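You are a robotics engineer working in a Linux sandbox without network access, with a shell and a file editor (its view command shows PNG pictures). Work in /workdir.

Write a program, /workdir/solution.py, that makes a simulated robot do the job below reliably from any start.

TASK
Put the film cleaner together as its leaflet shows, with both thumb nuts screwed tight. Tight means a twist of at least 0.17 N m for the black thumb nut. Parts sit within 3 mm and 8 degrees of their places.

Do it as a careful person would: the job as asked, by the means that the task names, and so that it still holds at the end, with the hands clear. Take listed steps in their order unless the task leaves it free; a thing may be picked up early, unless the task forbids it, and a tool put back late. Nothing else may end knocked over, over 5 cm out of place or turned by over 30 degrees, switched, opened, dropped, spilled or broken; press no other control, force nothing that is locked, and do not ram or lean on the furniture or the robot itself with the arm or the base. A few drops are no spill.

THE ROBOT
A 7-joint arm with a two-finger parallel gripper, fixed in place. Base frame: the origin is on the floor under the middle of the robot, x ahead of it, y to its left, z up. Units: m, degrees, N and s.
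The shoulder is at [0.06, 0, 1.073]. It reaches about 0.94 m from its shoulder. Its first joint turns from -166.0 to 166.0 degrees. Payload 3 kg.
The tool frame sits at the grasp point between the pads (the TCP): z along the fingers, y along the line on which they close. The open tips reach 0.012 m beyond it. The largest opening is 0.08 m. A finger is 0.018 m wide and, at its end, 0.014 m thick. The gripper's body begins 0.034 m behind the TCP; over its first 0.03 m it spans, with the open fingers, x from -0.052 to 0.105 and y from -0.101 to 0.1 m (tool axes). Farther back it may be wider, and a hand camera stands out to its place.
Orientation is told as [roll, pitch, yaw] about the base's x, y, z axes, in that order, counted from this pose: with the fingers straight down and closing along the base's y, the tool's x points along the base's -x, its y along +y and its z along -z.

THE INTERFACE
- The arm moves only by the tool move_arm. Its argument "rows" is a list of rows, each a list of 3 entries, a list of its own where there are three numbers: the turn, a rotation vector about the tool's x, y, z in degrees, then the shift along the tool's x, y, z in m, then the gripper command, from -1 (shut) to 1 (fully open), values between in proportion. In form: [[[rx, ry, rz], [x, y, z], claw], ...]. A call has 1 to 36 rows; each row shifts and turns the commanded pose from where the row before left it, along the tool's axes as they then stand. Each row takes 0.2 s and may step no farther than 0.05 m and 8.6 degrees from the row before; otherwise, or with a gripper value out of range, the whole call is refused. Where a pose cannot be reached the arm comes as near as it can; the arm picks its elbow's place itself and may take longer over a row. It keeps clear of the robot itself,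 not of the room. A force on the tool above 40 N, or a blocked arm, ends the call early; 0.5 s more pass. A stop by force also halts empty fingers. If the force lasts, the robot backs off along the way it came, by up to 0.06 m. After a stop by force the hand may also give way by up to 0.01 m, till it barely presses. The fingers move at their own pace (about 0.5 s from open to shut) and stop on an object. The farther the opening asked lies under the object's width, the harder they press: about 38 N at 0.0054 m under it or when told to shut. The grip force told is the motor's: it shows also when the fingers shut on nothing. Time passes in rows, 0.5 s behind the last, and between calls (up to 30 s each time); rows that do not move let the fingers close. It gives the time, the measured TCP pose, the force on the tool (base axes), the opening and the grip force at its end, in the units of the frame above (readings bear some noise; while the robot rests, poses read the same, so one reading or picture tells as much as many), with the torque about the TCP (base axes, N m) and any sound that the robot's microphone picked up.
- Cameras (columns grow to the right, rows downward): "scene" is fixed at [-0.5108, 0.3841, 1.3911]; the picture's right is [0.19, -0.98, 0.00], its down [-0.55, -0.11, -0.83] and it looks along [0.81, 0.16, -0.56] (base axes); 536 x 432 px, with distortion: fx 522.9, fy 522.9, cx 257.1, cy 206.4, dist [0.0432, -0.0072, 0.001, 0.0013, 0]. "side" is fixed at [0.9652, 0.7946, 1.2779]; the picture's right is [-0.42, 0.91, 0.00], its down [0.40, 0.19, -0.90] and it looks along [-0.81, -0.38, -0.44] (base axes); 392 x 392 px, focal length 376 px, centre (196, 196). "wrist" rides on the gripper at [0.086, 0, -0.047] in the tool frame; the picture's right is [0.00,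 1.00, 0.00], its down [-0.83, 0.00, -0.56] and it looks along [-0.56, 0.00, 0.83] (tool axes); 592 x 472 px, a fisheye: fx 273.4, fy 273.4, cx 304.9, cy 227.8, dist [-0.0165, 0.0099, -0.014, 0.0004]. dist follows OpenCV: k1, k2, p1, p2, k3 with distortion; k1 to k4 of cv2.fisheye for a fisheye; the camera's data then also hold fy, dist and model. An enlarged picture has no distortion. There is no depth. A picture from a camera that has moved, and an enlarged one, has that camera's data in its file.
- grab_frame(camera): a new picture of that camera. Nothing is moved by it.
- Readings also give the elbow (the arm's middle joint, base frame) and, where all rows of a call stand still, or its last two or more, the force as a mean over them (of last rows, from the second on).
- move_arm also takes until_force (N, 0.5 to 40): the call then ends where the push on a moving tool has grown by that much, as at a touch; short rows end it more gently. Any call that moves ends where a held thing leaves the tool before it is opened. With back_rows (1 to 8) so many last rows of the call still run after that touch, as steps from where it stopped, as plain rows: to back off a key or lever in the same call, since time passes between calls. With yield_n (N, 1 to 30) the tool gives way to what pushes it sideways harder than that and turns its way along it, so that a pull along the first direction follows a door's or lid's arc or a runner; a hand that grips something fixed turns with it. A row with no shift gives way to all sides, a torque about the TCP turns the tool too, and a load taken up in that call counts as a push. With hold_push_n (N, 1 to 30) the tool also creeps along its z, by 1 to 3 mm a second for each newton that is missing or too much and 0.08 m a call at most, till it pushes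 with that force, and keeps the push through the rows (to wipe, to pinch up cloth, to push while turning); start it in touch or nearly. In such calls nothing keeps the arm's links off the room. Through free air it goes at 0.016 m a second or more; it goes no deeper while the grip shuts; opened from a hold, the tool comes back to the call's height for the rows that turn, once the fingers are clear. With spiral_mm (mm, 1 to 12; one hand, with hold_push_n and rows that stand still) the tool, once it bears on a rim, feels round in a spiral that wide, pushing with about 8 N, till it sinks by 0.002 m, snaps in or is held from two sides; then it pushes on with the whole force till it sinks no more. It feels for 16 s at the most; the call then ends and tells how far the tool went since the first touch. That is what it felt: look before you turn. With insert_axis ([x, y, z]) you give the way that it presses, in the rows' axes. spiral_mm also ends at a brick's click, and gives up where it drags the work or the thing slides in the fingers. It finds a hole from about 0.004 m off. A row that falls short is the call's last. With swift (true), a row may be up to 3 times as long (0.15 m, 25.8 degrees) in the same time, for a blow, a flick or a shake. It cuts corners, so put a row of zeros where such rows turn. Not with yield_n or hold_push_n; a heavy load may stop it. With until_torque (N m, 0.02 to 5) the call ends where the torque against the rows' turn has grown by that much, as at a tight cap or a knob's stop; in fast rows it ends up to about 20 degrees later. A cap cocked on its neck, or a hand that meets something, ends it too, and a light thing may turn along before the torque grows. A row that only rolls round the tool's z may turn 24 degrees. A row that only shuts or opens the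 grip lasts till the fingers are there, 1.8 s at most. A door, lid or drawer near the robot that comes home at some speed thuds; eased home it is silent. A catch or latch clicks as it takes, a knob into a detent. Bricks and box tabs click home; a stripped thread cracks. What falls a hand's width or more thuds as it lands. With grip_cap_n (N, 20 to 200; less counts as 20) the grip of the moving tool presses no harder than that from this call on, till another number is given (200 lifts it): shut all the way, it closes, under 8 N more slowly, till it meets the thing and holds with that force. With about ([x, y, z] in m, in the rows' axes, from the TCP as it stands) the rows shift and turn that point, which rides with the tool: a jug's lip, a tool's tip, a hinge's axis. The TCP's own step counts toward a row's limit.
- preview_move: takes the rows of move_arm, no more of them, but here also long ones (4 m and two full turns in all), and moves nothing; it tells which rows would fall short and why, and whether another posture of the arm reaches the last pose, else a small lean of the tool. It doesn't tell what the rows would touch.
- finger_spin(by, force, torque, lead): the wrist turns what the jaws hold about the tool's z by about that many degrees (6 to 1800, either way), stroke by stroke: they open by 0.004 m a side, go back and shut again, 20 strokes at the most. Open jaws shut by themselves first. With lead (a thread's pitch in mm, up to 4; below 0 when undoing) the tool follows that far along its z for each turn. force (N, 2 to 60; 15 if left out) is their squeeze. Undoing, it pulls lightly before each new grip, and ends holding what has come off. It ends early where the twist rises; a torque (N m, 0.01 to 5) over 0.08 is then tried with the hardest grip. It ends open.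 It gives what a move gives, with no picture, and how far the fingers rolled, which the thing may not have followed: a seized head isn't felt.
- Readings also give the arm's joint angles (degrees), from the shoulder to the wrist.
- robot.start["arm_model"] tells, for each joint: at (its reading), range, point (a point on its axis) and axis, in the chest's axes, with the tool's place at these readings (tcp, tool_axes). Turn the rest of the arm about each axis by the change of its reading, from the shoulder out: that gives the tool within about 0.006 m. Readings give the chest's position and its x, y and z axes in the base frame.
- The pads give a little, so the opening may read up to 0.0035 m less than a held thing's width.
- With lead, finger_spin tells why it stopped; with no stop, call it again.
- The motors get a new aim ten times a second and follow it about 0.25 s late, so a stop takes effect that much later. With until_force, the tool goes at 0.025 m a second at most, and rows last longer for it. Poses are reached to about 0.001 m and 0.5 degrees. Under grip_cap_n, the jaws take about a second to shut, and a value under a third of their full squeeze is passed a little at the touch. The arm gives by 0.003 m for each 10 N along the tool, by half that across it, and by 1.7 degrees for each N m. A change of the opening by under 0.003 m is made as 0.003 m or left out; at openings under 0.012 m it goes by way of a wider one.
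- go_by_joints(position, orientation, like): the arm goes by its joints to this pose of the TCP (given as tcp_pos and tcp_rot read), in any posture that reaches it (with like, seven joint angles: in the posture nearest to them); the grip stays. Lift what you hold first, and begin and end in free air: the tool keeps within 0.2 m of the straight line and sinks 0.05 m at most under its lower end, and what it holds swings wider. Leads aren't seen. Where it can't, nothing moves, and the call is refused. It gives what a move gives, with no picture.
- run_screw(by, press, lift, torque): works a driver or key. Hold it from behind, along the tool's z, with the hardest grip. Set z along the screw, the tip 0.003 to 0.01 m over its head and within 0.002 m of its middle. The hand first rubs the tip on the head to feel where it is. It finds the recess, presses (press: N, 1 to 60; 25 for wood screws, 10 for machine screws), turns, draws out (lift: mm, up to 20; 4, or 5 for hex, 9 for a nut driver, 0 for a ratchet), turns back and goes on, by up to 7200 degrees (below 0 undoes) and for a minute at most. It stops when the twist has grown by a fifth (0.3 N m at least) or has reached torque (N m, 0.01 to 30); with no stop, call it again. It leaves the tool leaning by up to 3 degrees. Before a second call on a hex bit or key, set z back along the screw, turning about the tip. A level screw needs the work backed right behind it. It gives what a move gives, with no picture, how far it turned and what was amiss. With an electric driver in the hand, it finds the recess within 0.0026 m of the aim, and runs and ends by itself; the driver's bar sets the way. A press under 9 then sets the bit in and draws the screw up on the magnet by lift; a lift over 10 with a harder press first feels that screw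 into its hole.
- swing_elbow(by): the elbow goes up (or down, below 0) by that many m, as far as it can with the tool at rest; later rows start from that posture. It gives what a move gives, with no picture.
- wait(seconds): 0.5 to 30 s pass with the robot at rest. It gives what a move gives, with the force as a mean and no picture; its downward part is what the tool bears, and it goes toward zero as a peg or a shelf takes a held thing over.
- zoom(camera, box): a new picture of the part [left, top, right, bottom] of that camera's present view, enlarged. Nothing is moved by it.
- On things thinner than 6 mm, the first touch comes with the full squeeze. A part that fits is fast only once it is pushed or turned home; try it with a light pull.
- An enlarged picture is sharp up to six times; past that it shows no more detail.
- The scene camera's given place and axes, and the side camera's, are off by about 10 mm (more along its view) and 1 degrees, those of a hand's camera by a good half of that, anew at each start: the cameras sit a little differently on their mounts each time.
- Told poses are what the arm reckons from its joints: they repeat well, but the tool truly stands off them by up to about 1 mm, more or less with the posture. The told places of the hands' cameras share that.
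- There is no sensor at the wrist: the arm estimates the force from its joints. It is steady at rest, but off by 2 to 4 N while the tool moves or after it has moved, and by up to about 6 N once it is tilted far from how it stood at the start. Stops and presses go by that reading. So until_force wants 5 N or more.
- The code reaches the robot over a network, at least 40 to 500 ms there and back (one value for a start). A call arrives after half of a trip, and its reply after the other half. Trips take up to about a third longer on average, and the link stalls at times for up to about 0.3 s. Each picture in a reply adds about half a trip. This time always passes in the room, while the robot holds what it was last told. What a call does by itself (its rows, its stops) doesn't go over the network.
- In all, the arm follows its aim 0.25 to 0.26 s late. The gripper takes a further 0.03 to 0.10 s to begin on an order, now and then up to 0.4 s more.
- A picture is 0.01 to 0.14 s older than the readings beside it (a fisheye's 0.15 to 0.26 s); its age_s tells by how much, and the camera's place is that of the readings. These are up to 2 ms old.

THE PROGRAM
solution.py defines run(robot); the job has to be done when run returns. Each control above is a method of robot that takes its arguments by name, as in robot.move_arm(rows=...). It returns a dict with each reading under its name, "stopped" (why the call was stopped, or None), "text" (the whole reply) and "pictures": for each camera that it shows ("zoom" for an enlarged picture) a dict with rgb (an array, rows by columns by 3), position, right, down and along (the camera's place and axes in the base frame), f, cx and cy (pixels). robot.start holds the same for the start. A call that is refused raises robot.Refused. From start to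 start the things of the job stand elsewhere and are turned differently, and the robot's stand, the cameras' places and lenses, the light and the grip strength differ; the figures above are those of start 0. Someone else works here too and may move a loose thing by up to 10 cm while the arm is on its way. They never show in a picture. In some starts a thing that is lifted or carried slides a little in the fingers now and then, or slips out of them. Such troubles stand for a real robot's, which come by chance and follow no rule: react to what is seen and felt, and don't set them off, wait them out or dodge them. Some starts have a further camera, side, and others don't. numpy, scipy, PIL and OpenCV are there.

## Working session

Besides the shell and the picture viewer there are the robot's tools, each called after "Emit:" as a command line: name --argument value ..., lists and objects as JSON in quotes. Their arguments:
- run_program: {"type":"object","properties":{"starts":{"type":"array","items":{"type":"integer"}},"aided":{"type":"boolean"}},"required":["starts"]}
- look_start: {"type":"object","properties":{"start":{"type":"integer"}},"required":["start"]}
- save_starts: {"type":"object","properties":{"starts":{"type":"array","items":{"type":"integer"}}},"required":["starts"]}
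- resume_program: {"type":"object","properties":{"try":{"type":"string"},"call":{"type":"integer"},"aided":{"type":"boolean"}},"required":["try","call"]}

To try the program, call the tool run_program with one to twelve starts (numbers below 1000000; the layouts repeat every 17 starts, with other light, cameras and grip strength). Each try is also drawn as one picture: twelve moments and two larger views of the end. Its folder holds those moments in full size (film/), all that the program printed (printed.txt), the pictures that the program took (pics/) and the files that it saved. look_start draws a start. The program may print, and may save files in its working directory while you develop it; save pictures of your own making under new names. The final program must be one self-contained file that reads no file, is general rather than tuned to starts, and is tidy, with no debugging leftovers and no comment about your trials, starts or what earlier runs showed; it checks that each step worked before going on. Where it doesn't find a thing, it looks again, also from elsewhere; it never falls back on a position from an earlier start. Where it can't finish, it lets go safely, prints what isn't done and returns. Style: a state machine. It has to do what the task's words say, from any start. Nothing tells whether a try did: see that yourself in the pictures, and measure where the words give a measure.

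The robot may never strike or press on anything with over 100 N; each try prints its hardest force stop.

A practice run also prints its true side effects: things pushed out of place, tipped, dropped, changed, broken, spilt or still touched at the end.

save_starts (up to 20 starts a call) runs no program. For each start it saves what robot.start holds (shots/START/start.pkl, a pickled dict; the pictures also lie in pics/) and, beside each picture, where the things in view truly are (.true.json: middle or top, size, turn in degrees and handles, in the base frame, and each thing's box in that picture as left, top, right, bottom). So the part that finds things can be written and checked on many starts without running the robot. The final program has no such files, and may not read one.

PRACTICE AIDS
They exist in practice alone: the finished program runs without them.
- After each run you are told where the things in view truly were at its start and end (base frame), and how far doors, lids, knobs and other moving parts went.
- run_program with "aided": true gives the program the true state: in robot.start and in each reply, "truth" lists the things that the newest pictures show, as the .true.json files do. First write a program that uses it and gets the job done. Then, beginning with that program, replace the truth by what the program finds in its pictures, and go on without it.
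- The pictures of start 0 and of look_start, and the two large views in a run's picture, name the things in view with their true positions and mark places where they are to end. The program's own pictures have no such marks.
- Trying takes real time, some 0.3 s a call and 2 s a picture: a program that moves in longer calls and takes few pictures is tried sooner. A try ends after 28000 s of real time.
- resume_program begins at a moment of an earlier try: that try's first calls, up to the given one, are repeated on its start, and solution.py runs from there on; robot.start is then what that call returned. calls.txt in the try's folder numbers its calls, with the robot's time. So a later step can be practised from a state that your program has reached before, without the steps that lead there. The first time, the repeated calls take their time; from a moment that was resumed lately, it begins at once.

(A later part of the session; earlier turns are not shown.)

Emit:
run_program --starts '[400,401,402,403,404,405,406,407,408,409,410]' --aided false

```text
start 400: the program ran to its end; ended at 1051 s after 438 calls; force stops 0; side effects: none; picture: runs/040_start400/film.png
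truly, at the start (base frame, m): white adhesive roll middle [0.335, 0.422, 0.763], turned 49.0 degrees; blue tacky roll middle [0.362, 0.33, 0.751], turned 53.0 degrees; blue tacky roll middle [0.584, 0.433, 0.751], turned -60.0 degrees; white adhesive roll middle [0.624, 0.205, 0.753], turned 38.0 degrees; red pressure block middle [0.674, 0.321, 0.752], turned -79.0 degrees; red pressure block middle [0.475, 0.572, 0.752], turned 176.0 degrees; yellow bridge middle [0.339, 0.597, 0.744], turned 1.0 degrees; black thumb nut middle [0.47, 0.085, 0.747], turned -166.0 degrees; black thumb nut middle [0.354, 0.226, 0.747], turned 159.0 degrees; purple blade fuse middle [0.056, 0.53, 0.755], turned -45.0 degrees; purple blade fuse middle [0.08, 0.554, 0.755], turned -45.0 degrees; purple blade fuse middle [0.104, 0.578, 0.755], turned -45.0 degrees; purple blade fuse middle [0.128, 0.602, 0.755], turned -45.0 degrees; brass thumb nut middle [-0.01, 0.59, 0.747], turned -45.0 degrees; green driver card middle [0.176, 0.631, 0.766], turned -45.0 degrees; green driver card middle [0.2, 0.655, 0.766], turned -45.0 degrees
truly, at the end (base frame, m): white adhesive roll middle [0.325, 0.467, 0.77], turned 135.0 degrees; blue tacky roll middle [0.325, 0.466, 0.794], turned 135.0 degrees; blue tacky roll middle [0.325, 0.466, 0.816], turned 135.0 degrees; white adhesive roll middle [0.326, 0.467, 0.84], turned 135.0 degrees; red pressure block middle [0.28, 0.51, 0.856], turned -44.0 degrees; red pressure block middle [0.369, 0.422, 0.856], turned 135.0 degrees; yellow bridge middle [0.326, 0.466, 0.873], turned -45.0 degrees; black thumb nut middle [0.263, 0.529, 0.885], turned -127.0 degrees; black thumb nut middle [0.388, 0.404, 0.885], turned -74.0 degrees; green driver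 card middle [0.176, 0.631, 0.766], turned -45.0 degrees; purple blade fuse middle [0.104, 0.578, 0.755], turned -45.0 degrees; purple blade fuse middle [0.08, 0.554, 0.755], turned -45.0 degrees; purple blade fuse middle [0.128, 0.602, 0.755], turned -45.0 degrees; purple blade fuse middle [0.056, 0.53, 0.755], turned -45.0 degrees; green driver card middle [0.2, 0.655, 0.766], turned -45.0 degrees; blue pattern card middle [0.224, 0.679, 0.766], turned -45.0 degrees
The film cleaner is put together, and both thumb nuts are tight.

start 401: the program ran to its end; ended at 1110 s after 457 calls; force stops 0; side effects: none; picture: runs/040_start401/film.png
truly, at the start (base frame, m): white adhesive roll middle [0.332, 0.677, 0.756], turned -92.0 degrees; blue tacky roll middle [0.102, 0.655, 0.756], turned 169.0 degrees; blue tacky roll middle [0.369, 0.415, 0.751], turned 24.0 degrees; white adhesive roll middle [0.134, 0.568, 0.763], turned -91.0 degrees; red pressure block middle [0.492, 0.384, 0.752], turned 156.0 degrees; red pressure block middle [0.223, 0.739, 0.752], turned -17.0 degrees; yellow bridge middle [0.063, 0.666, 0.744], turned -118.0 degrees; black thumb nut middle [0.483, 0.482, 0.747], turned -162.0 degrees; black thumb nut middle [0.225, 0.695, 0.747], turned -160.0 degrees
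truly, at the end (base frame, m): white adhesive roll middle [0.15, 0.56, 0.84], turned 0.0 degrees; blue tacky roll middle [0.15, 0.56, 0.816], turned -180.0 degrees; blue tacky roll middle [0.151, 0.56, 0.794], turned -180.0 degrees; white adhesive roll middle [0.15, 0.56, 0.77], turned -180.0 degrees; red pressure block middle [0.088, 0.561, 0.856], turned -180.0 degrees; red pressure block middle [0.212, 0.56, 0.856], turned -180.0 degrees; yellow bridge middle [0.15, 0.56, 0.873], turned 180.0 degrees; black thumb nut middle [0.062, 0.56, 0.885], turned -72.0 degrees; black thumb nut middle [0.238, 0.56, 0.885], turned 155.0 degrees; purple blade fuse middle [-0.085, 0.448, 0.755], turned 0.0 degrees; green driver card middle [-0.072, 0.571, 0.766], turned 0.0 degrees; purple blade fuse middle [-0.085, 0.482, 0.755], turned 0.0 degrees; purple blade fuse middle [-0.085, 0.414, 0.755], turned 0.0 degrees; purple blade fuse middle [-0.085, 0.516, 0.755], turned 0.0 degrees; green driver card middle [-0.072, 0.605, 0.766], turned 0.0 degrees; blue pattern card middle [-0.072, 0.639, 0.766], turned 0.0 degrees
The film cleaner is put together, and both thumb nuts are tight.

start 402: the program ran to its end; ended at 1253 s after 518 calls; force stops 0; side effects: none; picture: runs/040_start402/film.png
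truly, at the start (base frame, m): white adhesive roll middle [0.26, 0.451, 0.762], turned 0.0 degrees; blue tacky roll middle [0.263, 0.635, 0.751], turned 25.0 degrees; blue tacky roll middle [0.245, 0.308, 0.751], turned -170.0 degrees; white adhesive roll middle [0.053, 0.535, 0.753], turned 29.0 degrees; red pressure block middle [0.39, 0.374, 0.752], turned 96.0 degrees; red pressure block middle [0.439, 0.592, 0.752], turned 167.0 degrees; yellow bridge middle [0.024, 0.599, 0.744], turned 14.0 degrees; black thumb nut middle [0.411, 0.687, 0.747], turned 46.0 degrees; black thumb nut middle [0.342, 0.333, 0.747], turned -79.0 degrees; green driver card middle [-0.172, 0.471, 0.766], turned 0.0 degrees; green driver card middle [-0.172, 0.505, 0.766], turned 0.0 degrees; blue pattern card middle [-0.172, 0.539, 0.766], turned 0.0 degrees; green driver card middle [-0.172, 0.573, 0.766], turned 0.0 degrees; purple blade fuse middle [-0.185, 0.416, 0.755], turned 0.0 degrees; purple blade fuse middle [-0.185, 0.382, 0.755], turned 0.0 degrees; green driver card middle [-0.172, 0.607, 0.766], turned 0.0 degrees
truly, at the end (base frame, m): white adhesive roll middle [0.05, 0.46, 0.77], turned -180.0 degrees; blue tacky roll middle [0.05, 0.46, 0.816], turned -180.0 degrees; blue tacky roll middle [0.05, 0.46, 0.794], turned 0.0 degrees; white adhesive roll middle [0.05, 0.46, 0.84], turned 0.0 degrees; red pressure block middle [0.112, 0.461, 0.856], turned -180.0 degrees; red pressure block middle [-0.011, 0.461, 0.856], turned 0.0 degrees; yellow bridge middle [0.05, 0.46, 0.873], turned 0.0 degrees; black thumb nut middle [0.138, 0.46, 0.885], turned -24.0 degrees; black thumb nut middle [-0.038, 0.46, 0.885], turned 16.0 degrees; purple blade fuse middle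 [-0.185, 0.348, 0.755], turned 0.0 degrees; purple blade fuse middle [-0.185, 0.314, 0.755], turned 0.0 degrees; purple blade fuse middle [-0.185, 0.382, 0.755], turned 0.0 degrees; green driver card middle [-0.172, 0.471, 0.766], turned 0.0 degrees; purple blade fuse middle [-0.185, 0.416, 0.755], turned 0.0 degrees; green driver card middle [-0.172, 0.505, 0.766], turned 0.0 degrees; blue pattern card middle [-0.172, 0.539, 0.766], turned 0.0 degrees
grip: the arm stopped: stopped in row 7: the held thing left the tool; the commanded pose is now the measured one
The film cleaner is put together, and both thumb nuts are tight.

start 403: the program ran to its end; ended at 1072 s after 457 calls; force stops 0; side effects: none; picture: runs/040_start403/film.png
truly, at the start (base frame, m): white adhesive roll middle [0.26, 0.601, 0.762], turned 0.0 degrees; blue tacky roll middle [0.386, 0.571, 0.754], turned 95.0 degrees; blue tacky roll middle [0.06, 0.469, 0.751], turned 161.0 degrees; white adhesive roll middle [0.152, 0.743, 0.753], turned 123.0 degrees; red pressure block middle [0.414, 0.439, 0.752], turned 110.0 degrees; red pressure block middle [0.417, 0.677, 0.752], turned 36.0 degrees; yellow bridge middle [0.014, 0.743, 0.744], turned -2.0 degrees; black thumb nut middle [0.212, 0.761, 0.747], turned 175.0 degrees; black thumb nut middle [0.362, 0.444, 0.747], turned 44.0 degrees
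truly, at the end (base frame, m): white adhesive roll middle [0.05, 0.61, 0.77], turned 0.0 degrees; blue tacky roll middle [0.051, 0.61, 0.816], turned -180.0 degrees; blue tacky roll middle [0.049, 0.61, 0.794], turned -180.0 degrees; white adhesive roll middle [0.05, 0.61, 0.84], turned 180.0 degrees; red pressure block middle [0.112, 0.611, 0.856], turned 180.0 degrees; red pressure block middle [-0.011, 0.609, 0.856], turned -180.0 degrees; yellow bridge middle [0.05, 0.611, 0.873], turned 0.0 degrees; black thumb nut middle [-0.038, 0.61, 0.885], turned -124.0 degrees; black thumb nut middle [0.138, 0.61, 0.885], turned 132.0 degrees; purple blade fuse middle [-0.185, 0.498, 0.755], turned 0.0 degrees; green driver card middle [-0.172, 0.621, 0.766], turned 0.0 degrees; purple blade fuse middle [-0.185, 0.532, 0.755], turned 0.0 degrees; purple blade fuse middle [-0.185, 0.464, 0.755], turned 0.0 degrees; purple blade fuse middle [-0.185, 0.566, 0.755], turned 0.0 degrees; green driver card middle [-0.172, 0.655, 0.766], turned 0.0 degrees; blue pattern card middle [-0.172, 0.689, 0.766], turned 0.0 degrees
The film cleaner is put together, and both thumb nuts are tight.

start 404: the program ran to its end; ended at 1176 s after 550 calls; force stops 0; side effects: none; picture: runs/040_start404/film.png
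truly, at the start (base frame, m): white adhesive roll middle [0.495, 0.207, 0.753], turned -166.0 degrees; blue tacky roll middle [0.44, 0.436, 0.755], turned 179.0 degrees; blue tacky roll middle [0.561, 0.481, 0.751], turned 137.0 degrees; white adhesive roll middle [0.74, 0.178, 0.756], turned -113.0 degrees; red pressure block middle [0.892, 0.226, 0.752], turned 95.0 degrees; red pressure block middle [0.567, 0.016, 0.752], turned 18.0 degrees; yellow bridge middle [0.494, 0.448, 0.744], turned -42.0 degrees; black thumb nut middle [0.6, 0.32, 0.747], turned 122.0 degrees; black thumb nut middle [0.511, 0.04, 0.747], turned -167.0 degrees; green driver card middle [0.317, 0.49, 0.766], turned -45.0 degrees; purple blade fuse middle [0.245, 0.436, 0.755], turned -45.0 degrees; green driver card middle [0.341, 0.514, 0.766], turned -45.0 degrees; purple blade fuse middle [0.269, 0.46, 0.755], turned -45.0 degrees; purple blade fuse middle [0.221, 0.412, 0.755], turned -45.0 degrees; purple blade fuse middle [0.197, 0.388, 0.755], turned -45.0 degrees; blue pattern card middle [0.366, 0.538, 0.766], turned -45.0 degrees
truly, at the end (base frame, m): white adhesive roll middle [0.467, 0.325, 0.77], turned -45.0 degrees; blue tacky roll middle [0.468, 0.325, 0.794], turned 135.0 degrees; blue tacky roll middle [0.466, 0.325, 0.816], turned -45.0 degrees; white adhesive roll middle [0.467, 0.324, 0.84], turned -45.0 degrees; red pressure block middle [0.511, 0.282, 0.856], turned 135.0 degrees; red pressure block middle [0.423, 0.368, 0.856], turned 135.0 degrees; yellow bridge middle [0.467, 0.324, 0.873], turned -45.0 degrees; black thumb nut middle [0.529, 0.263, 0.885], turned 84.0 degrees; black thumb nut middle [0.404, 0.387, 0.885], turned -116.0 degrees; green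 driver card middle [0.341, 0.514, 0.766], turned -45.0 degrees; blue pattern card middle [0.366, 0.538, 0.766], turned -45.0 degrees; green driver card middle [0.317, 0.49, 0.766], turned -45.0 degrees; green driver card middle [0.39, 0.562, 0.766], turned -45.0 degrees; green driver card middle [0.414, 0.586, 0.766], turned -45.0 degrees; purple blade fuse middle [0.269, 0.46, 0.755], turned -45.0 degrees; purple blade fuse middle [0.245, 0.436, 0.755], turned -45.0 degrees
The film cleaner is put together, and both thumb nuts are tight.

start 405: the program ran to its end; ended at 1253 s after 539 calls; force stops 0; side effects: none; picture: runs/040_start405/film.png
truly, at the start (base frame, m): white adhesive roll middle [0.31, 0.551, 0.762], turned 0.0 degrees; blue tacky roll middle [0.118, 0.729, 0.751], turned 179.0 degrees; blue tacky roll middle [0.218, 0.445, 0.751], turned 12.0 degrees; white adhesive roll middle [0.09, 0.605, 0.762], turned -93.0 degrees; red pressure block middle [0.483, 0.556, 0.752], turned -77.0 degrees; red pressure block middle [0.476, 0.499, 0.752], turned -161.0 degrees; yellow bridge middle [0.039, 0.664, 0.744], turned -161.0 degrees; black thumb nut middle [0.448, 0.442, 0.747], turned 99.0 degrees; black thumb nut middle [0.29, 0.679, 0.747], turned 44.0 degrees
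truly, at the end (base frame, m): white adhesive roll middle [0.099, 0.56, 0.84], turned 0.0 degrees; blue tacky roll middle [0.101, 0.56, 0.816], turned -180.0 degrees; blue tacky roll middle [0.1, 0.561, 0.794], turned 0.0 degrees; white adhesive roll middle [0.099, 0.56, 0.77], turned -180.0 degrees; red pressure block middle [0.038, 0.561, 0.856], turned 0.0 degrees; red pressure block middle [0.162, 0.559, 0.856], turned 0.0 degrees; yellow bridge middle [0.1, 0.56, 0.873], turned 0.0 degrees; black thumb nut middle [0.012, 0.56, 0.885], turned 24.0 degrees; black thumb nut middle [0.188, 0.56, 0.885], turned 64.0 degrees; green driver card middle [-0.122, 0.605, 0.766], turned 0.0 degrees; blue pattern card middle [-0.122, 0.639, 0.766], turned 0.0 degrees; green driver card middle [-0.122, 0.571, 0.766], turned 0.0 degrees; green driver card middle [-0.122, 0.673, 0.766], turned 0.0 degrees; green driver card middle [-0.122, 0.707, 0.766], turned 0.0 degrees; purple blade fuse middle [-0.135, 0.516, 0.755], turned 0.0 degrees; purple blade fuse middle [-0.135, 0.482, 0.755], turned 0.0 degrees
The film cleaner is put together, and both thumb nuts are tight.

start 406: the program ran to its end; ended at 1210 s after 529 calls; force stops 0; side effects: none; picture: runs/040_start406/film.png
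truly, at the start (base frame, m): white adhesive roll middle [0.045, 0.651, 0.758], turned -60.0 degrees; blue tacky roll middle [0.331, 0.452, 0.753], turned 62.0 degrees; blue tacky roll middle [0.415, 0.707, 0.751], turned 165.0 degrees; white adhesive roll middle [0.431, 0.447, 0.753], turned -92.0 degrees; red pressure block middle [0.5, 0.497, 0.752], turned 93.0 degrees; red pressure block middle [0.471, 0.619, 0.752], turned -154.0 degrees; yellow bridge middle [0.057, 0.702, 0.744], turned 1.0 degrees; black thumb nut middle [0.089, 0.468, 0.747], turned -7.0 degrees; black thumb nut middle [0.398, 0.551, 0.747], turned 108.0 degrees; purple blade fuse middle [-0.135, 0.448, 0.755], turned 0.0 degrees; purple blade fuse middle [-0.135, 0.414, 0.755], turned 0.0 degrees; purple blade fuse middle [-0.135, 0.482, 0.755], turned 0.0 degrees; green driver card middle [-0.122, 0.571, 0.766], turned 0.0 degrees; purple blade fuse middle [-0.135, 0.516, 0.755], turned 0.0 degrees; green driver card middle [-0.122, 0.605, 0.766], turned 0.0 degrees; brass thumb nut middle [-0.225, 0.41, 0.747], turned 0.0 degrees
truly, at the end (base frame, m): white adhesive roll middle [0.1, 0.56, 0.84], turned 0.0 degrees; blue tacky roll middle [0.101, 0.56, 0.816], turned 180.0 degrees; blue tacky roll middle [0.1, 0.56, 0.794], turned -180.0 degrees; white adhesive roll middle [0.1, 0.56, 0.77], turned 0.0 degrees; red pressure block middle [0.163, 0.559, 0.856], turned 0.0 degrees; red pressure block middle [0.039, 0.56, 0.856], turned 1.0 degrees; yellow bridge middle [0.101, 0.559, 0.873], turned 0.0 degrees; black thumb nut middle [0.012, 0.56, 0.885], turned 55.0 degrees; black thumb nut middle [0.188, 0.56, 0.885], turned 45.0 degrees; blue pattern card middle [-0.122,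 0.639, 0.766], turned 0.0 degrees; green driver card middle [-0.122, 0.605, 0.766], turned 0.0 degrees; green driver card middle [-0.122, 0.571, 0.766], turned 0.0 degrees; green driver card middle [-0.122, 0.673, 0.766], turned 0.0 degrees; green driver card middle [-0.122, 0.707, 0.766], turned 0.0 degrees; purple blade fuse middle [-0.135, 0.516, 0.755], turned 0.0 degrees; purple blade fuse middle [-0.135, 0.482, 0.755], turned 0.0 degrees
approach: the pressure block is not where it was
grip: the bridge is not seen in the fingers
grip: the bridge is not seen in the fingers
The film cleaner is put together, and both thumb nuts are tight.

start 407: the program ran to its end; ended at 1115 s after 427 calls; force stops 0; side effects: none; picture: runs/040_start407/film.png
truly, at the start (base frame, m): white adhesive roll middle [0.31, 0.501, 0.762], turned 0.0 degrees; blue tacky roll middle [0.464, 0.435, 0.751], turned 56.0 degrees; blue tacky roll middle [0.126, 0.615, 0.759], turned 161.0 degrees; white adhesive roll middle [0.31, 0.597, 0.762], turned 0.0 degrees; red pressure block middle [0.21, 0.352, 0.752], turned 79.0 degrees; red pressure block middle [0.489, 0.63, 0.752], turned 1.0 degrees; yellow bridge middle [0.052, 0.652, 0.744], turned 153.0 degrees; black thumb nut middle [0.238, 0.662, 0.747], turned 19.0 degrees; black thumb nut middle [0.471, 0.33, 0.747], turned -24.0 degrees; green driver card middle [-0.122, 0.521, 0.766], turned 0.0 degrees; purple blade fuse middle [-0.135, 0.398, 0.755], turned 0.0 degrees; purple blade fuse middle [-0.135, 0.432, 0.755], turned 0.0 degrees; purple blade fuse middle [-0.135, 0.364, 0.755], turned 0.0 degrees; purple blade fuse middle [-0.135, 0.466, 0.755], turned 0.0 degrees; green driver card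 middle [-0.122, 0.555, 0.766], turned 0.0 degrees; blue pattern card middle [-0.122, 0.589, 0.766], turned 0.0 degrees
truly, at the end (base frame, m): white adhesive roll middle [0.1, 0.51, 0.84], turned 0.0 degrees; blue tacky roll middle [0.099, 0.51, 0.794], turned 0.0 degrees; blue tacky roll middle [0.099, 0.51, 0.816], turned 0.0 degrees; white adhesive roll middle [0.1, 0.51, 0.77], turned 0.0 degrees; red pressure block middle [0.161, 0.511, 0.856], turned -180.0 degrees; red pressure block middle [0.037, 0.511, 0.856], turned 0.0 degrees; yellow bridge middle [0.1, 0.51, 0.873], turned 180.0 degrees; black thumb nut middle [0.188, 0.51, 0.885], turned 63.0 degrees; black thumb nut middle [0.012, 0.51, 0.885], turned -96.0 degrees; green driver card middle [-0.122, 0.521, 0.766], turned 0.0 degrees; purple blade fuse middle [-0.135, 0.432, 0.755], turned 0.0 degrees; purple blade fuse middle [-0.135, 0.398, 0.755], turned 0.0 degrees; purple blade fuse middle [-0.135, 0.466, 0.755], turned 0.0 degrees; purple blade fuse middle [-0.135, 0.364, 0.755], turned 0.0 degrees; green driver card middle [-0.122, 0.555, 0.766], turned 0.0 degrees; blue pattern card middle [-0.122, 0.589, 0.766], turned 0.0 degrees
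The film cleaner is put together, and both thumb nuts are tight.

start 408: the program ran to its end; ended at 1565 s after 600 calls; force stops 0; side effects: none; picture: runs/040_start408/film.png
truly, at the start (base frame, m): white adhesive roll middle [0.416, 0.41, 0.753], turned 164.0 degrees; blue tacky roll middle [0.205, 0.491, 0.751], turned 61.0 degrees; blue tacky roll middle [0.046, 0.614, 0.751], turned -174.0 degrees; white adhesive roll middle [0.262, 0.729, 0.753], turned 165.0 degrees; red pressure block middle [0.132, 0.715, 0.752], turned -130.0 degrees; red pressure block middle [0.411, 0.763, 0.752], turned -79.0 degrees; yellow bridge middle [0.103, 0.648, 0.744], turned 8.0 degrees; black thumb nut middle [0.242, 0.405, 0.747], turned -66.0 degrees; black thumb nut middle [0.367, 0.695, 0.747], turned 90.0 degrees; purple blade fuse middle [-0.135, 0.414, 0.755], turned 0.0 degrees; purple blade fuse middle [-0.135, 0.448, 0.755], turned 0.0 degrees; purple blade fuse middle [-0.135, 0.482, 0.755], turned 0.0 degrees; purple blade fuse middle [-0.135, 0.516, 0.755], turned 0.0 degrees; green driver card middle [-0.122, 0.571, 0.766], turned 0.0 degrees; brass thumb nut middle [-0.225, 0.41, 0.747], turned 0.0 degrees; green driver card middle [-0.122, 0.605, 0.766], turned 0.0 degrees
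truly, at the end (base frame, m): white adhesive roll middle [0.1, 0.56, 0.77], turned -180.0 degrees; blue tacky roll middle [0.1, 0.56, 0.794], turned -180.0 degrees; blue tacky roll middle [0.1, 0.56, 0.816], turned -180.0 degrees; white adhesive roll middle [0.099, 0.56, 0.84], turned -180.0 degrees; red pressure block middle [0.163, 0.56, 0.856], turned 0.0 degrees; red pressure block middle [0.038, 0.559, 0.856], turned 0.0 degrees; yellow bridge middle [0.1, 0.56, 0.873], turned 180.0 degrees; black thumb nut middle [0.012, 0.56, 0.885], turned 19.0 degrees; black thumb nut middle [0.188, 0.56, 0.885], turned -110.0 degrees; purple blade fuse middle [-0.135, 0.448, 0.755], turned 0.0 degrees; green driver card middle [-0.122, 0.571, 0.766], turned 0.0 degrees; purple blade fuse middle [-0.135, 0.482, 0.755], turned 0.0 degrees; purple blade fuse middle [-0.135, 0.414, 0.755], turned 0.0 degrees; purple blade fuse middle [-0.135, 0.516, 0.755], turned 0.0 degrees; green driver card middle [-0.122, 0.605, 0.766], turned 0.0 degrees; blue pattern card middle [-0.122, 0.639, 0.766], turned 0.0 degrees
seat: the arm stopped: stopped in row 10: the held thing left the tool; the commanded pose is now the measured one
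approach: the thumb nut is not where it was
seat: the arm stopped: stopped in row 12: the held thing left the tool; the commanded pose is now the measured one
The film cleaner is put together, and both thumb nuts are tight.

start 409: the program ran to its end; ended at 1341 s after 534 calls; force stops 0; side effects: none; picture: runs/040_start409/film.png
truly, at the start (base frame, m): white adhesive roll middle [0.51, 0.451, 0.762], turned 0.0 degrees; blue tacky roll middle [0.569, 0.294, 0.751], turned 1.0 degrees; blue tacky roll middle [0.231, 0.546, 0.751], turned -37.0 degrees; white adhesive roll middle [0.398, 0.594, 0.753], turned -134.0 degrees; red pressure block middle [0.422, 0.504, 0.752], turned -171.0 degrees; red pressure block middle [0.651, 0.594, 0.752], turned 108.0 degrees; yellow bridge middle [0.234, 0.582, 0.744], turned 145.0 degrees; black thumb nut middle [0.513, 0.604, 0.747], turned -78.0 degrees; black thumb nut middle [0.414, 0.362, 0.747], turned 135.0 degrees; green driver card middle [0.078, 0.471, 0.766], turned 0.0 degrees; green driver card middle [0.078, 0.505, 0.766], turned 0.0 degrees; blue pattern card middle [0.078, 0.539, 0.766], turned 0.0 degrees; purple blade fuse middle [0.065, 0.416, 0.755], turned 0.0 degrees; purple blade fuse middle [0.065, 0.382, 0.755], turned 0.0 degrees; green driver card middle [0.078, 0.573, 0.766], turned 0.0 degrees; purple blade fuse middle [0.065, 0.348, 0.755], turned 0.0 degrees
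truly, at the end (base frame, m): white adhesive roll middle [0.299, 0.46, 0.84], turned 0.0 degrees; blue tacky roll middle [0.301, 0.46, 0.794], turned 0.0 degrees; blue tacky roll middle [0.299, 0.46, 0.816], turned 0.0 degrees; white adhesive roll middle [0.3, 0.46, 0.77], turned 180.0 degrees; red pressure block middle [0.362, 0.461, 0.856], turned 180.0 degrees; red pressure block middle [0.239, 0.46, 0.856], turned 179.0 degrees; yellow bridge middle [0.3, 0.461, 0.873], turned -180.0 degrees; black thumb nut middle [0.212, 0.46, 0.885], turned -36.0 degrees; black thumb nut middle [0.388, 0.46, 0.885], turned -117.0 degrees; green driver card middle [0.078, 0.471, 0.766], turned 0.0 degrees; purple blade fuse middle [0.065, 0.348, 0.755], turned 0.0 degrees; purple blade fuse middle [0.065, 0.382, 0.755], turned 0.0 degrees; purple blade fuse middle [0.065, 0.314, 0.755], turned 0.0 degrees; purple blade fuse middle [0.065, 0.416, 0.755], turned 0.0 degrees; green driver card middle [0.078, 0.505, 0.766], turned 0.0 degrees; blue pattern card middle [0.078, 0.539, 0.766], turned 0.0 degrees
seat: the arm stopped: stopped in row 8: the held thing left the tool; the commanded pose is now the measured one
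seat: the arm stopped: stopped in row 10: the held thing left the tool; the commanded pose is now the measured one
The film cleaner is put together, and both thumb nuts are tight.

start 410: the program ran to its end; ended at 1007 s after 430 calls; force stops 0; side effects: none; picture: runs/040_start410/film.png
truly, at the start (base frame, m): white adhesive roll middle [0.118, -0.555, 0.756], turned 144.0 degrees; blue tacky roll middle [0.223, -0.773, 0.751], turned 50.0 degrees; blue tacky roll middle [0.357, -0.583, 0.752], turned -38.0 degrees; white adhesive roll middle [0.422, -0.525, 0.761], turned -58.0 degrees; red pressure block middle [0.307, -0.691, 0.752], turned -16.0 degrees; red pressure block middle [0.041, -0.668, 0.752], turned 67.0 degrees; yellow bridge middle [0.424, -0.498, 0.744], turned -109.0 degrees; black thumb nut middle [-0.001, -0.596, 0.747], turned -33.0 degrees; black thumb nut middle [0.108, -0.447, 0.747], turned -47.0 degrees; green driver card middle [0.49, -0.317, 0.766], turned -135.0 degrees; purple blade fuse middle [0.436, -0.245, 0.755], turned -135.0 degrees; purple blade fuse middle [0.412, -0.221, 0.755], turned -135.0 degrees; purple blade fuse middle [0.46, -0.269, 0.755], turned -135.0 degrees; green driver card middle [0.514, -0.341, 0.766], turned -135.0 degrees; purple blade fuse middle [0.388, -0.197, 0.755], turned -135.0 degrees; blue pattern card middle [0.538, -0.365, 0.766], turned -135.0 degrees
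truly, at the end (base frame, m): white adhesive roll middle [0.326, -0.467, 0.77], turned -135.0 degrees; blue tacky roll middle [0.324, -0.467, 0.794], turned 45.0 degrees; blue tacky roll middle [0.325, -0.467, 0.816], turned 45.0 degrees; white adhesive roll middle [0.326, -0.467, 0.84], turned -135.0 degrees; red pressure block middle [0.37, -0.423, 0.856], turned 45.0 degrees; red pressure block middle [0.282, -0.51, 0.856], turned 45.0 degrees; yellow bridge middle [0.325, -0.466, 0.873], turned 45.0 degrees; black thumb nut middle [0.388, -0.404, 0.885], turned -71.0 degrees; black thumb nut middle [0.263, -0.529, 0.885], turned 0.0 degrees; green driver card middle [0.49, -0.317, 0.766], turned -135.0 degrees; green driver card middle [0.514, -0.341, 0.766], turned -135.0 degrees; blue pattern card middle [0.538, -0.365, 0.766], turned -135.0 degrees; green driver card middle [0.562, -0.389, 0.766], turned -135.0 degrees; purple blade fuse middle [0.46, -0.269, 0.755], turned -135.0 degrees; green driver card middle [0.586, -0.413, 0.766], turned -135.0 degrees; purple blade fuse middle [0.436, -0.245, 0.755], turned -135.0 degrees
approach: the bridge is not where it was
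The film cleaner is put together, and both thumb nuts are tight.
```

View /workdir/runs/040_start406/film.png

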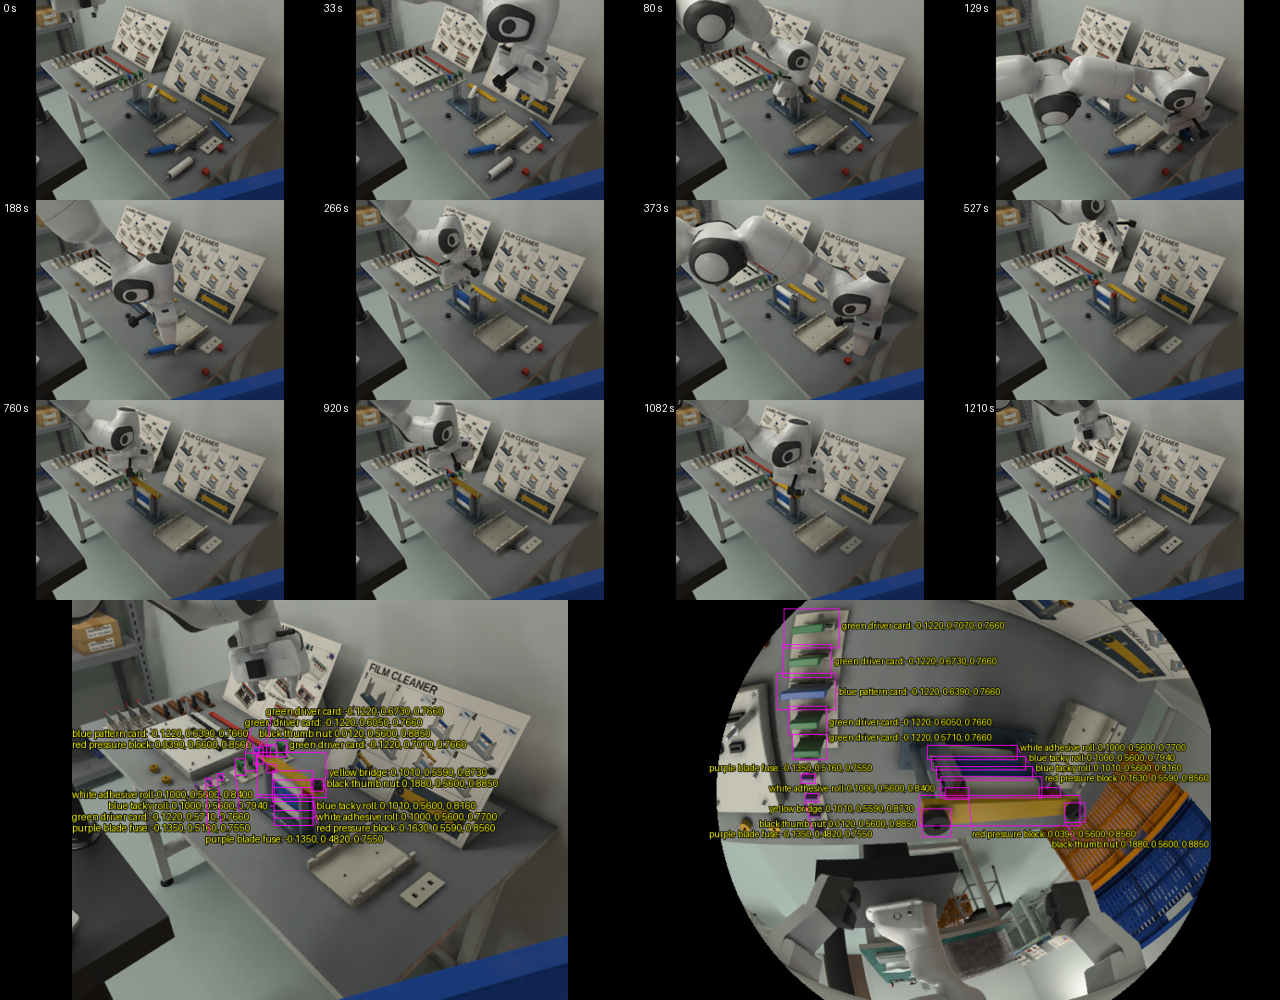

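```bash
cd /workdir; cp -r src dev/src_040; ls runs/040_start406 | head; cat runs/040_start406/printed.txt; grep -n "grip_cap" runs/040_start406/calls.txt | cut -c1-200; sed -n 1,5p runs/040_start406/calls.txt | cut -c1-200; ls runs/040_start406/pics | wc -l
```

```text
calls.txt
film
film.png
pics
printed.txt
solution.py
approach: the pressure block is not where it was
grip: the bridge is not seen in the fingers
grip: the bridge is not seen in the fingers
The film cleaner is put together, and both thumb nuts are tight.
1 0.1 s preview_move
2 0.2 s grab_frame
3 0.3 s grab_frame
4 0.5 s grab_frame
5 2.4 s move_arm
292
```

```bash
cd /workdir; cat dev/zs.py; awk '$2>540 && $2<760 {printf "%s:%s:%s ", $1,$2,substr($4,1,4)}' runs/040_start406/calls.txt
```

```text
# montage of zooms of a run between two times: zs.py RUN t0 t1 [cols] [size]
import sys,glob,os,cv2,numpy as np
d=sys.argv[1]; t0,t1=map(float,sys.argv[2:4]); n=int(sys.argv[4]) if len(sys.argv)>4 else 7; S=int(sys.argv[5]) if len(sys.argv)>5 else 220
calls=[c for c in (l.split() for l in open(d+'/calls.txt')) if c[0].isdigit() and len(c)>3 and c[3] in('zoom','grab_frame')]
fs=[f for f in sorted(glob.glob(d+'/pics/*.png'),key=lambda f:int(os.path.basename(f).split('_')[0])) if not os.path.basename(f).startswith('000')]
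ims=[]
for c,f in zip(calls,fs):
    if c[3]=='zoom' and t0<=float(c[1])<=t1:
        im=cv2.resize(cv2.imread(f),(S,S),interpolation=cv2.INTER_AREA); cv2.putText(im,f'{c[0]} {float(c[1]):.0f}s',(3,14),0,.5,(0,255,255)); ims.append(im)
W=np.zeros((S*((len(ims)+n-1)//n),S*n,3),np.uint8)
for j,i in enumerate(ims): W[j//n*S:j//n*S+S,j%n*S:j%n*S+S]=i
cv2.imwrite('/workdir/pics/a.png',W)
301:541.6:move 302:542.6:move 303:543.5:move 304:543.5:zoom 305:544.7:move 306:546.5:move 307:548.5:move 308:549.7:move 309:552.4:move 310:552.5:grab 311:555.3:move 312:556.5:swin 313:556.6:grab 314:561.1:move 315:561.2:grab 316:563.7:move 317:563.8:grab 318:567.6:move 319:569.5:move 320:570.5:move 321:570.6:zoom 322:572.2:move 323:572.3:zoom 324:575.4:move 325:576.4:move 326:577.2:move 327:577.2:zoom 328:581.1:move 329:589.8:move 330:592.0:move 331:592.1:zoom 332:595.0:move 333:596.6:move 334:598.0:move 335:599.0:move 336:599.9:move 337:601.3:move 338:602.5:move 339:603.7:move 340:606.8:move 341:606.9:grab 342:609.6:move 343:609.7:grab 344:613.4:move 345:613.5:grab 346:616.2:move 347:616.3:grab 348:620.4:move 349:623.3:move 350:624.3:move 351:624.4:zoom 352:626.0:move 353:626.1:zoom 354:629.0:move 355:630.0:move 356:630.8:move 357:630.9:zoom 358:633.2:move 359:641.2:move 360:641.2:zoom 361:642.8:move 362:644.5:move 363:646.0:move 364:647.1:move 365:647.9:move 366:649.3:move 367:650.5:move 368:651.5:move 369:653.2:move 370:653.3:zoom 371:659.4:move 372:659.5:zoom 373:660.6:move 374:663.3:move 375:663.4:grab 376:666.1:move 377:666.3:grab 378:669.4:move 379:670.3:swin 380:670.4:grab 381:673.6:move 382:673.7:grab 383:681.3:move 384:681.4:zoom 385:687.5:move 386:687.6:zoom 387:690.2:move 388:692.5:move 389:694.7:go_b 390:697.5:move 391:698.5:move 392:698.6:zoom 393:700.3:move 394:700.4:zoom 395:703.3:move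 396:704.3:move 397:705.1:move 398:705.2:zoom 399:707.5:move 400:711.5:move 401:711.6:zoom 402:713.1:move 403:714.5:move 404:716.0:move 405:717.2:move 406:720.8:move 407:721.6:move 408:722.4:move 409:723.4:move 410:727.4:move 411:728.6:move 412:759.5:fing 
```

```bash
cd /workdir; python3 dev/zs.py runs/040_start406 565 715 6 250
```

```text
(no output)
```

View /workdir/pics/a.png

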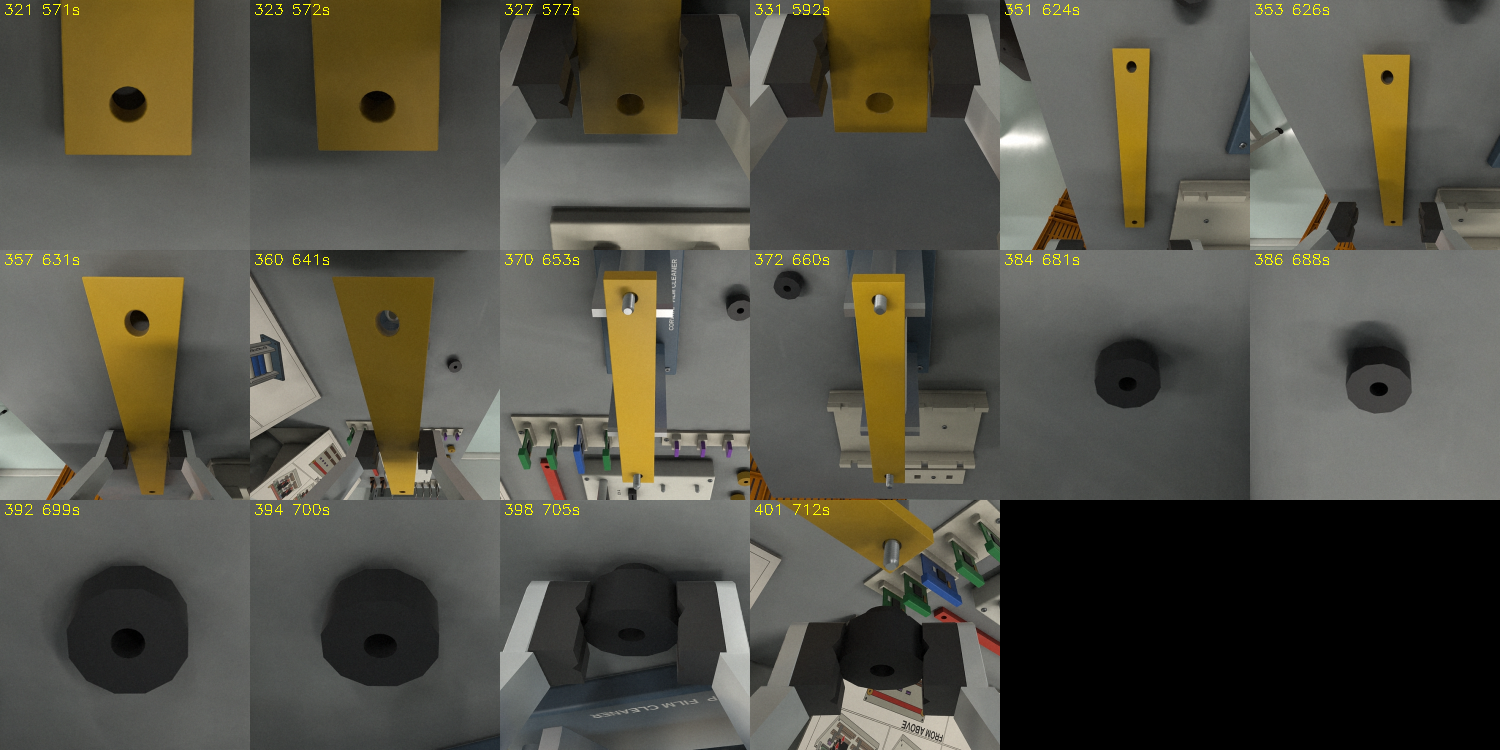

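```bash
cd /workdir; python3 dev/zs.py runs/040_start406 470 580 5 300; cat src/c_view.py src/d0_fit.py
```

```text
# ---------------------------------------------------------------- pictures

def ramp(values, start, end):
    return np.clip((values - start) / (end - start), 0, 1)


def band(values, a, b, c, d):
    return np.minimum(ramp(values, a, b), ramp(values, d, c))


def told_pose(picture):
    pose = shift(*picture["position"])
    pose[:3, :3] = Rotation.from_matrix(np.c_[picture["right"], picture["down"], picture["along"]]).as_matrix()
    return pose


class View:
    """One picture. For the hand's camera, the carrier is the tool's pose when it was taken."""

    def __init__(self, picture, camera=None, gap=0.0):
        self.f, self.centre = picture["f"], np.array([picture["cx"], picture["cy"]]) - 0.5
        self.lens, self.dist = picture.get("model"), picture.get("dist")
        self.camera, self.gap = camera, gap
        self.carrier = told_pose(picture) @ inverse(camera.told_mount if camera else np.eye(4))
        self.rgb = cv2.GaussianBlur(picture["rgb"].astype(np.float32), (0, 0), 0.8)
        self.size = np.array(self.rgb.shape[1::-1])
        self.members, self.edge_maps = {}, {}

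    @property
    def pose(self):
        return self.carrier @ self.camera.mount if self.camera else self.carrier

    @property
    def eye(self):
        return self.pose[:3, 3]

    def pixels(self, local):
        """Where points given in the camera's axes appear."""
        x, y, z = np.moveaxis(local, -1, 0)
        if self.lens == "fisheye":
            radius = np.hypot(x, y) + 1e-12
            angle = np.arctan2(radius, z)
            scale = angle * np.polyval([*self.dist[::-1], 1], angle ** 2) / radius
            scale = np.where(angle < 1.02, scale, 1e3)
            return np.stack([x * scale, y * scale], -1) * self.f + self.centre
        x, y = x / np.maximum(z, 1e-6), y / np.maximum(z, 1e-6)
        if self.lens is not None:
            k1, k2, p1, p2, k3 = self.dist
            r2 = np.minimum(x * x + y * y, 1.0)
            scale = np.polyval([k3, k2, k1, 1], r2)
            x, y = (x * scale + 2 * p1 * x * y + p2 * (r2 + 2 * x * x),
                    y * scale + 2 * p2 * x * y + p1 * (r2 + 2 * y * y))
        return np.clip(np.stack([x, y], -1) * self.f + self.centre, -1e4, 1e4)

    def project(self, points):
        return self.pixels(apply(inverse(self.pose), points))

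    def covers(self, pixels, margin=2):
        return np.all((pixels > margin) & (pixels < self.size - 1 - margin), axis=-1)

    def sample(self, image, pixels):
        """Values of an image at a table of pixels."""
        return cv2.remap(image, pixels.astype(np.float32), None, cv2.INTER_LINEAR,
                         borderMode=cv2.BORDER_REPLICATE)

    def lookup(self, image, pixels):
        """Values of an image at a list of pixels."""
        columns, rows = np.moveaxis(np.clip(np.round(pixels), 0, self.size - 1).astype(int), -1, 0)
        return image[rows, columns]

    def tones(self):
        """Each pixel's tint and lightness, as logarithms over those of the bare bench."""
        log = np.log(self.rgb + 8)
        light = log.mean(axis=2)
        tint = log - light[..., None]
        if self.camera is None or self.camera.bench is None:
            grey = (np.abs(tint).max(axis=2) < 0.2) & (self.rgb.min(axis=2) > 30)
            return tint - np.median(tint[grey], axis=0), light - np.median(light[grey])
        tint -= self.camera.bench_tint
        pixels = self.project(self.camera.bench)
        pixels = pixels[self.covers(pixels) & (np.abs(self.lookup(tint, pixels)).max(axis=1) < 0.03)]
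        if len(pixels) < 30:
            return tint, light - np.median(light)
        across, down = np.moveaxis(np.indices(self.size).T - self.centre, -1, 0) / self.f
        basis = np.stack([np.ones_like(down), across, down, across ** 2 + down ** 2], -1)
        terms, levels = self.lookup(basis, pixels), self.lookup(light, pixels)
        shading = np.array([np.median(levels), 0.0, 0.0, 0.0])
        for width in (0.3, 0.15, 0.1):
            weighted = terms.T / (1 + ((levels - terms @ shading) / width) ** 2) ** 2 / len(levels)
            shading = np.linalg.solve(weighted @ terms + np.diag([0, 0.005, 0.005, 0.005]), weighted @ levels)
        return tint, light - (basis @ shading).astype(np.float32)

    def member(self, colour):
        """How well each pixel fits a colour, from 0 to 1. Close-ups allow for shade and sheen."""
        if colour not in self.members:
            tint, light = self.tones
            red, green, blue = np.moveaxis(tint, -1, 0)
            warmth = cv2.GaussianBlur(red - blue, (0, 0), 1.0)
            ease = float(self.lens is None)
            cream = (0.015, 0.045, 0.105, 0.165) if ease else (0.03, 0.055, 0.09, 0.115)
            self.members[colour] = {
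                "blue": lambda: ramp(blue - red + 0.3 * ease, 0.5 - 0.1 * ease, 0.8),
                "red": lambda: ramp(red - green + 0.2 * ease, 0.35, 0.7) * ramp(green - blue, 0.7, 0.45),
                "yellow": lambda: ramp(green - blue + 0.2 * ease, 0.35, 0.75) * ramp(red - green, 0.55, 0.4),
                "white": lambda: band(warmth, *cream) * ramp(light + 0.3 * ease, -0.35, -0.05),
                "black": lambda: ramp(light - 0.3 * ease, -0.25, -0.7) * band(warmth, -0.18, -0.1, 0.1, 0.18),
                "paper": lambda: ramp(warmth, 0.02, 0.05) * ramp(light, 0.0, 0.2),
                "slate": lambda: band(blue - red, 0.1, 0.25, 0.6, 0.85) * band(green - red, 0.03, 0.1, 0.4, 0.6),
            }[colour]().astype(np.float32)
        return self.members[colour]

    def edges(self, radius):
        """For each of eight directions, how clear and how near (in pixels) a sharp edge is."""
        if radius not in self.edge_maps:
            level = cv2.GaussianBlur(self.rgb.mean(axis=2), (0, 0), 2) + 30
            down, right = np.gradient(self.rgb, axis=(0, 1))
            slopes = [np.linalg.norm(right * np.cos(angle) + down * np.sin(angle), axis=2) / level
                      for angle in np.float32(np.arange(8) * np.pi / 8)]
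            disc = cv2.getStructuringElement(cv2.MORPH_ELLIPSE, (2 * radius + 1,) * 2)
            clear = [ramp(slopes[k] - 1.5 * slopes[k - 4], 0.015, 0.07) for k in range(8)]
            self.edge_maps[radius] = np.array([cv2.GaussianBlur(cv2.dilate(image, disc), (0, 0), radius)
                                               for image in clear])
        return self.edge_maps[radius]


class Sight:
    """Where a picture would be taken from."""

    def __init__(self, tool, mount, gap):
        self.carrier, self.eye, self.gap = tool, apply(tool, mount[:3, 3]), gap


def hider(things):
    """A test for which points the hand, or one of these things, hides in a view."""
    def hidden(view, points):
        blocked = np.zeros(len(points), bool)
        hand = [(hand_shape(round(view.gap, 3), 0.001, camera=False), view.carrier)]
        for shape, pose in hand + things:
            back = inverse(pose)
            blocked |= shape.hides(apply(back, view.eye), apply(back, points))
        return blocked
    return hidden


# ---------------------------------------------------------------- matching shapes to edges

class Trace:
    """The edge points of a shape as they should appear in one view."""

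    def __init__(self, view, shape, in_camera, hidden=None):
        self.view = view
        points, tangents, outward, steel = shape.outline(inverse(in_camera)[:3, 3])
        local = apply(in_camera, points)
        keep = view.covers(view.pixels(local), 4) & (local[:, 2] > 0.01)
        if hidden is not None and keep.any():
            keep[keep] = ~hidden(view, apply(view.pose, local[keep]))
        self.points, local = points[keep], local[keep]
        self.pixels = view.pixels(local)
        along = view.pixels(apply(in_camera, self.points + 1e-3 * tangents[keep])) - self.pixels
        out = view.pixels(apply(in_camera, self.points + 1e-3 * outward[keep])) - self.pixels
        self.along = unit(along)
        self.normals = self.along[:, ::-1] * [1, -1]
        self.normals *= np.where(np.sum(out * self.normals, axis=1) < 0, -1, 1)[:, None]
        self.rim, self.steel = outward[keep].any(axis=1), steel[keep]
        self.scale = view.f / np.linalg.norm(local, axis=1)
        self.length = np.minimum(np.linalg.norm(along, axis=1) * 1e3 / self.scale, 1.0)

    def profile(self, image, offsets):
        """The image across each edge point, at these offsets in pixels."""
        across = self.pixels[:, None] + offsets[..., None] * self.normals[:, None]
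        return sum(self.view.sample(image, across + k * self.along[:, None]) for k in (-1, 0, 1)) / 3

    def search(self, reach, colour=None):
        """The offset to the likeliest edge within reach, and how clear that edge is (0 to 1)."""
        span = np.maximum(reach * self.scale, 2.0)
        steps = np.linspace(-1.4, 1.4, 29)
        offsets = span[:, None] * steps
        half = np.maximum(0.1 * span, 0.7)[:, None]
        step = self.profile(self.view.rgb, offsets + half) - self.profile(self.view.rgb, offsets - half)
        level = self.profile(self.view.rgb, offsets).mean(axis=(1, 2))[:, None] + 30
        strength = np.linalg.norm(step, axis=2) / level
        if colour is not None and self.view.lens is not None:
            member = self.view.member(colour)
            inside = self.profile(member, offsets - half - 1)
            drop = inside - self.profile(member, offsets + half + 1)
            fitting = np.where(self.rim[:, None], np.clip(2 * drop, 0.05, 1), 0.5 * inside)
            strength *= np.where(self.steel[:, None], 0.25, fitting)
        middle = strength[:, 1:-1]
        peak = (middle >= strength[:, :-2]) & (middle >= strength[:, 2:])
        best = np.argmax(np.sqrt(middle) * peak * np.exp(-steps[1:-1] ** 2), axis=1) + 1
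        rows = np.arange(len(best))
        before, top, after = (strength[rows, best + k] for k in (-1, 0, 1))
        fine = np.clip(0.5 * (before - after) / np.minimum(before - 2 * top + after, -1e-9), -1, 1)
        clear = np.clip((top - 0.02) / 0.08, 0, 1) * peak[rows, best - 1]
        return span * (steps[best] + 0.1 * fine), clear, span


def fit(sightings, spread, reaches, hidden=None, colour=None, start=0.0):
    """Finds the small changes that bring shapes onto the edges in their pictures.

    A sighting is (view, shape, place), where place(changes) is the shape's pose in the camera.
    The spread tells how large each change may be expected to be. Sheen and blur may swell or shrink
    a coloured rim a little. Also returns which share of that rim lies on an edge (of the whole
    outline, if no colour is given), and which share of the rest.
    """
    changes = np.zeros(len(spread)) + start
    soft = colour in ("white", "blue") or sightings[0][0].lens is not None
    spread = np.r_[spread, 1e-9 if colour is None else 0.0003 if soft else 0.0001]
    for reach in reaches:
        terms = []
        for view, shape, place in sightings:
            trace = Trace(view, shape, place(changes), hidden)
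            if len(trace.points) < 5:
                continue
            offset, clear, span = trace.search(reach, colour)
            slopes = [np.sum((view.pixels(apply(place(changes + 1e-5 * e), trace.points))
                              - trace.pixels) * trace.normals, axis=1) / 1e-5 / span
                      for e in np.eye(len(changes))]
            main = (trace.rim & ~trace.steel) | (colour is None)
            swelling = main * trace.scale / span
            terms.append(np.column_stack([offset / span, clear, trace.length, main, *slopes, swelling]))
        if not terms:
            return changes, 0.0, 0.0
        offset, clear, length, main, *slopes = np.vstack(terms).T
        slopes, step = np.array(slopes), np.zeros(len(spread))
        for width in (1.0, 0.6, 0.4, 0.3):
            weighted = slopes * clear * length / (1 + ((offset - step @ slopes) / width) ** 2) ** 2
            step = np.linalg.solve(weighted @ slopes.T + np.diag(spread ** -2.0),
                                   weighted @ offset - np.r_[changes, 0.0] / spread ** 2)
        changes = changes + step[:-1]
    matched = clear * (np.abs(offset - step @ slopes) < 0.75)
    return changes, *(matched @ share / (share.sum() + 1e-9) for share in (length * main, length * (1 - main)))


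def scan(views, shape, pose, hidden, shifts):
    """For each shift of a shape, the share of its outline that then lies near edges."""
    total, length = np.zeros(len(shifts)), 1e-9
    for view in views:
        trace = Trace(view, shape, inverse(view.pose) @ pose, hidden)
        if len(trace.points) < 5:
            continue
        some = slice(None, None, len(trace.points) // 120 + 1)
        pixels = trace.pixels[some, None]
        slopes = (view.project(apply(pose, trace.points[some])[:, None] + 1e-3 * np.eye(3)) - pixels) * 1e3
        spots = np.clip(pixels + 0.5 + shifts @ slopes, 0, view.size - 1).astype(int)
        directions = np.round(np.arctan2(*trace.normals[some, ::-1].T) * 8 / np.pi).astype(int) % 8
        edges = view.edges(max(1, round(0.0006 * view.f / np.linalg.norm(pose[:3, 3] - view.eye))))
        total += trace.length[some] @ edges[directions[:, None], spots[..., 1], spots[..., 0]] * some.step
        length += trace.length.sum()
    return total / length
```

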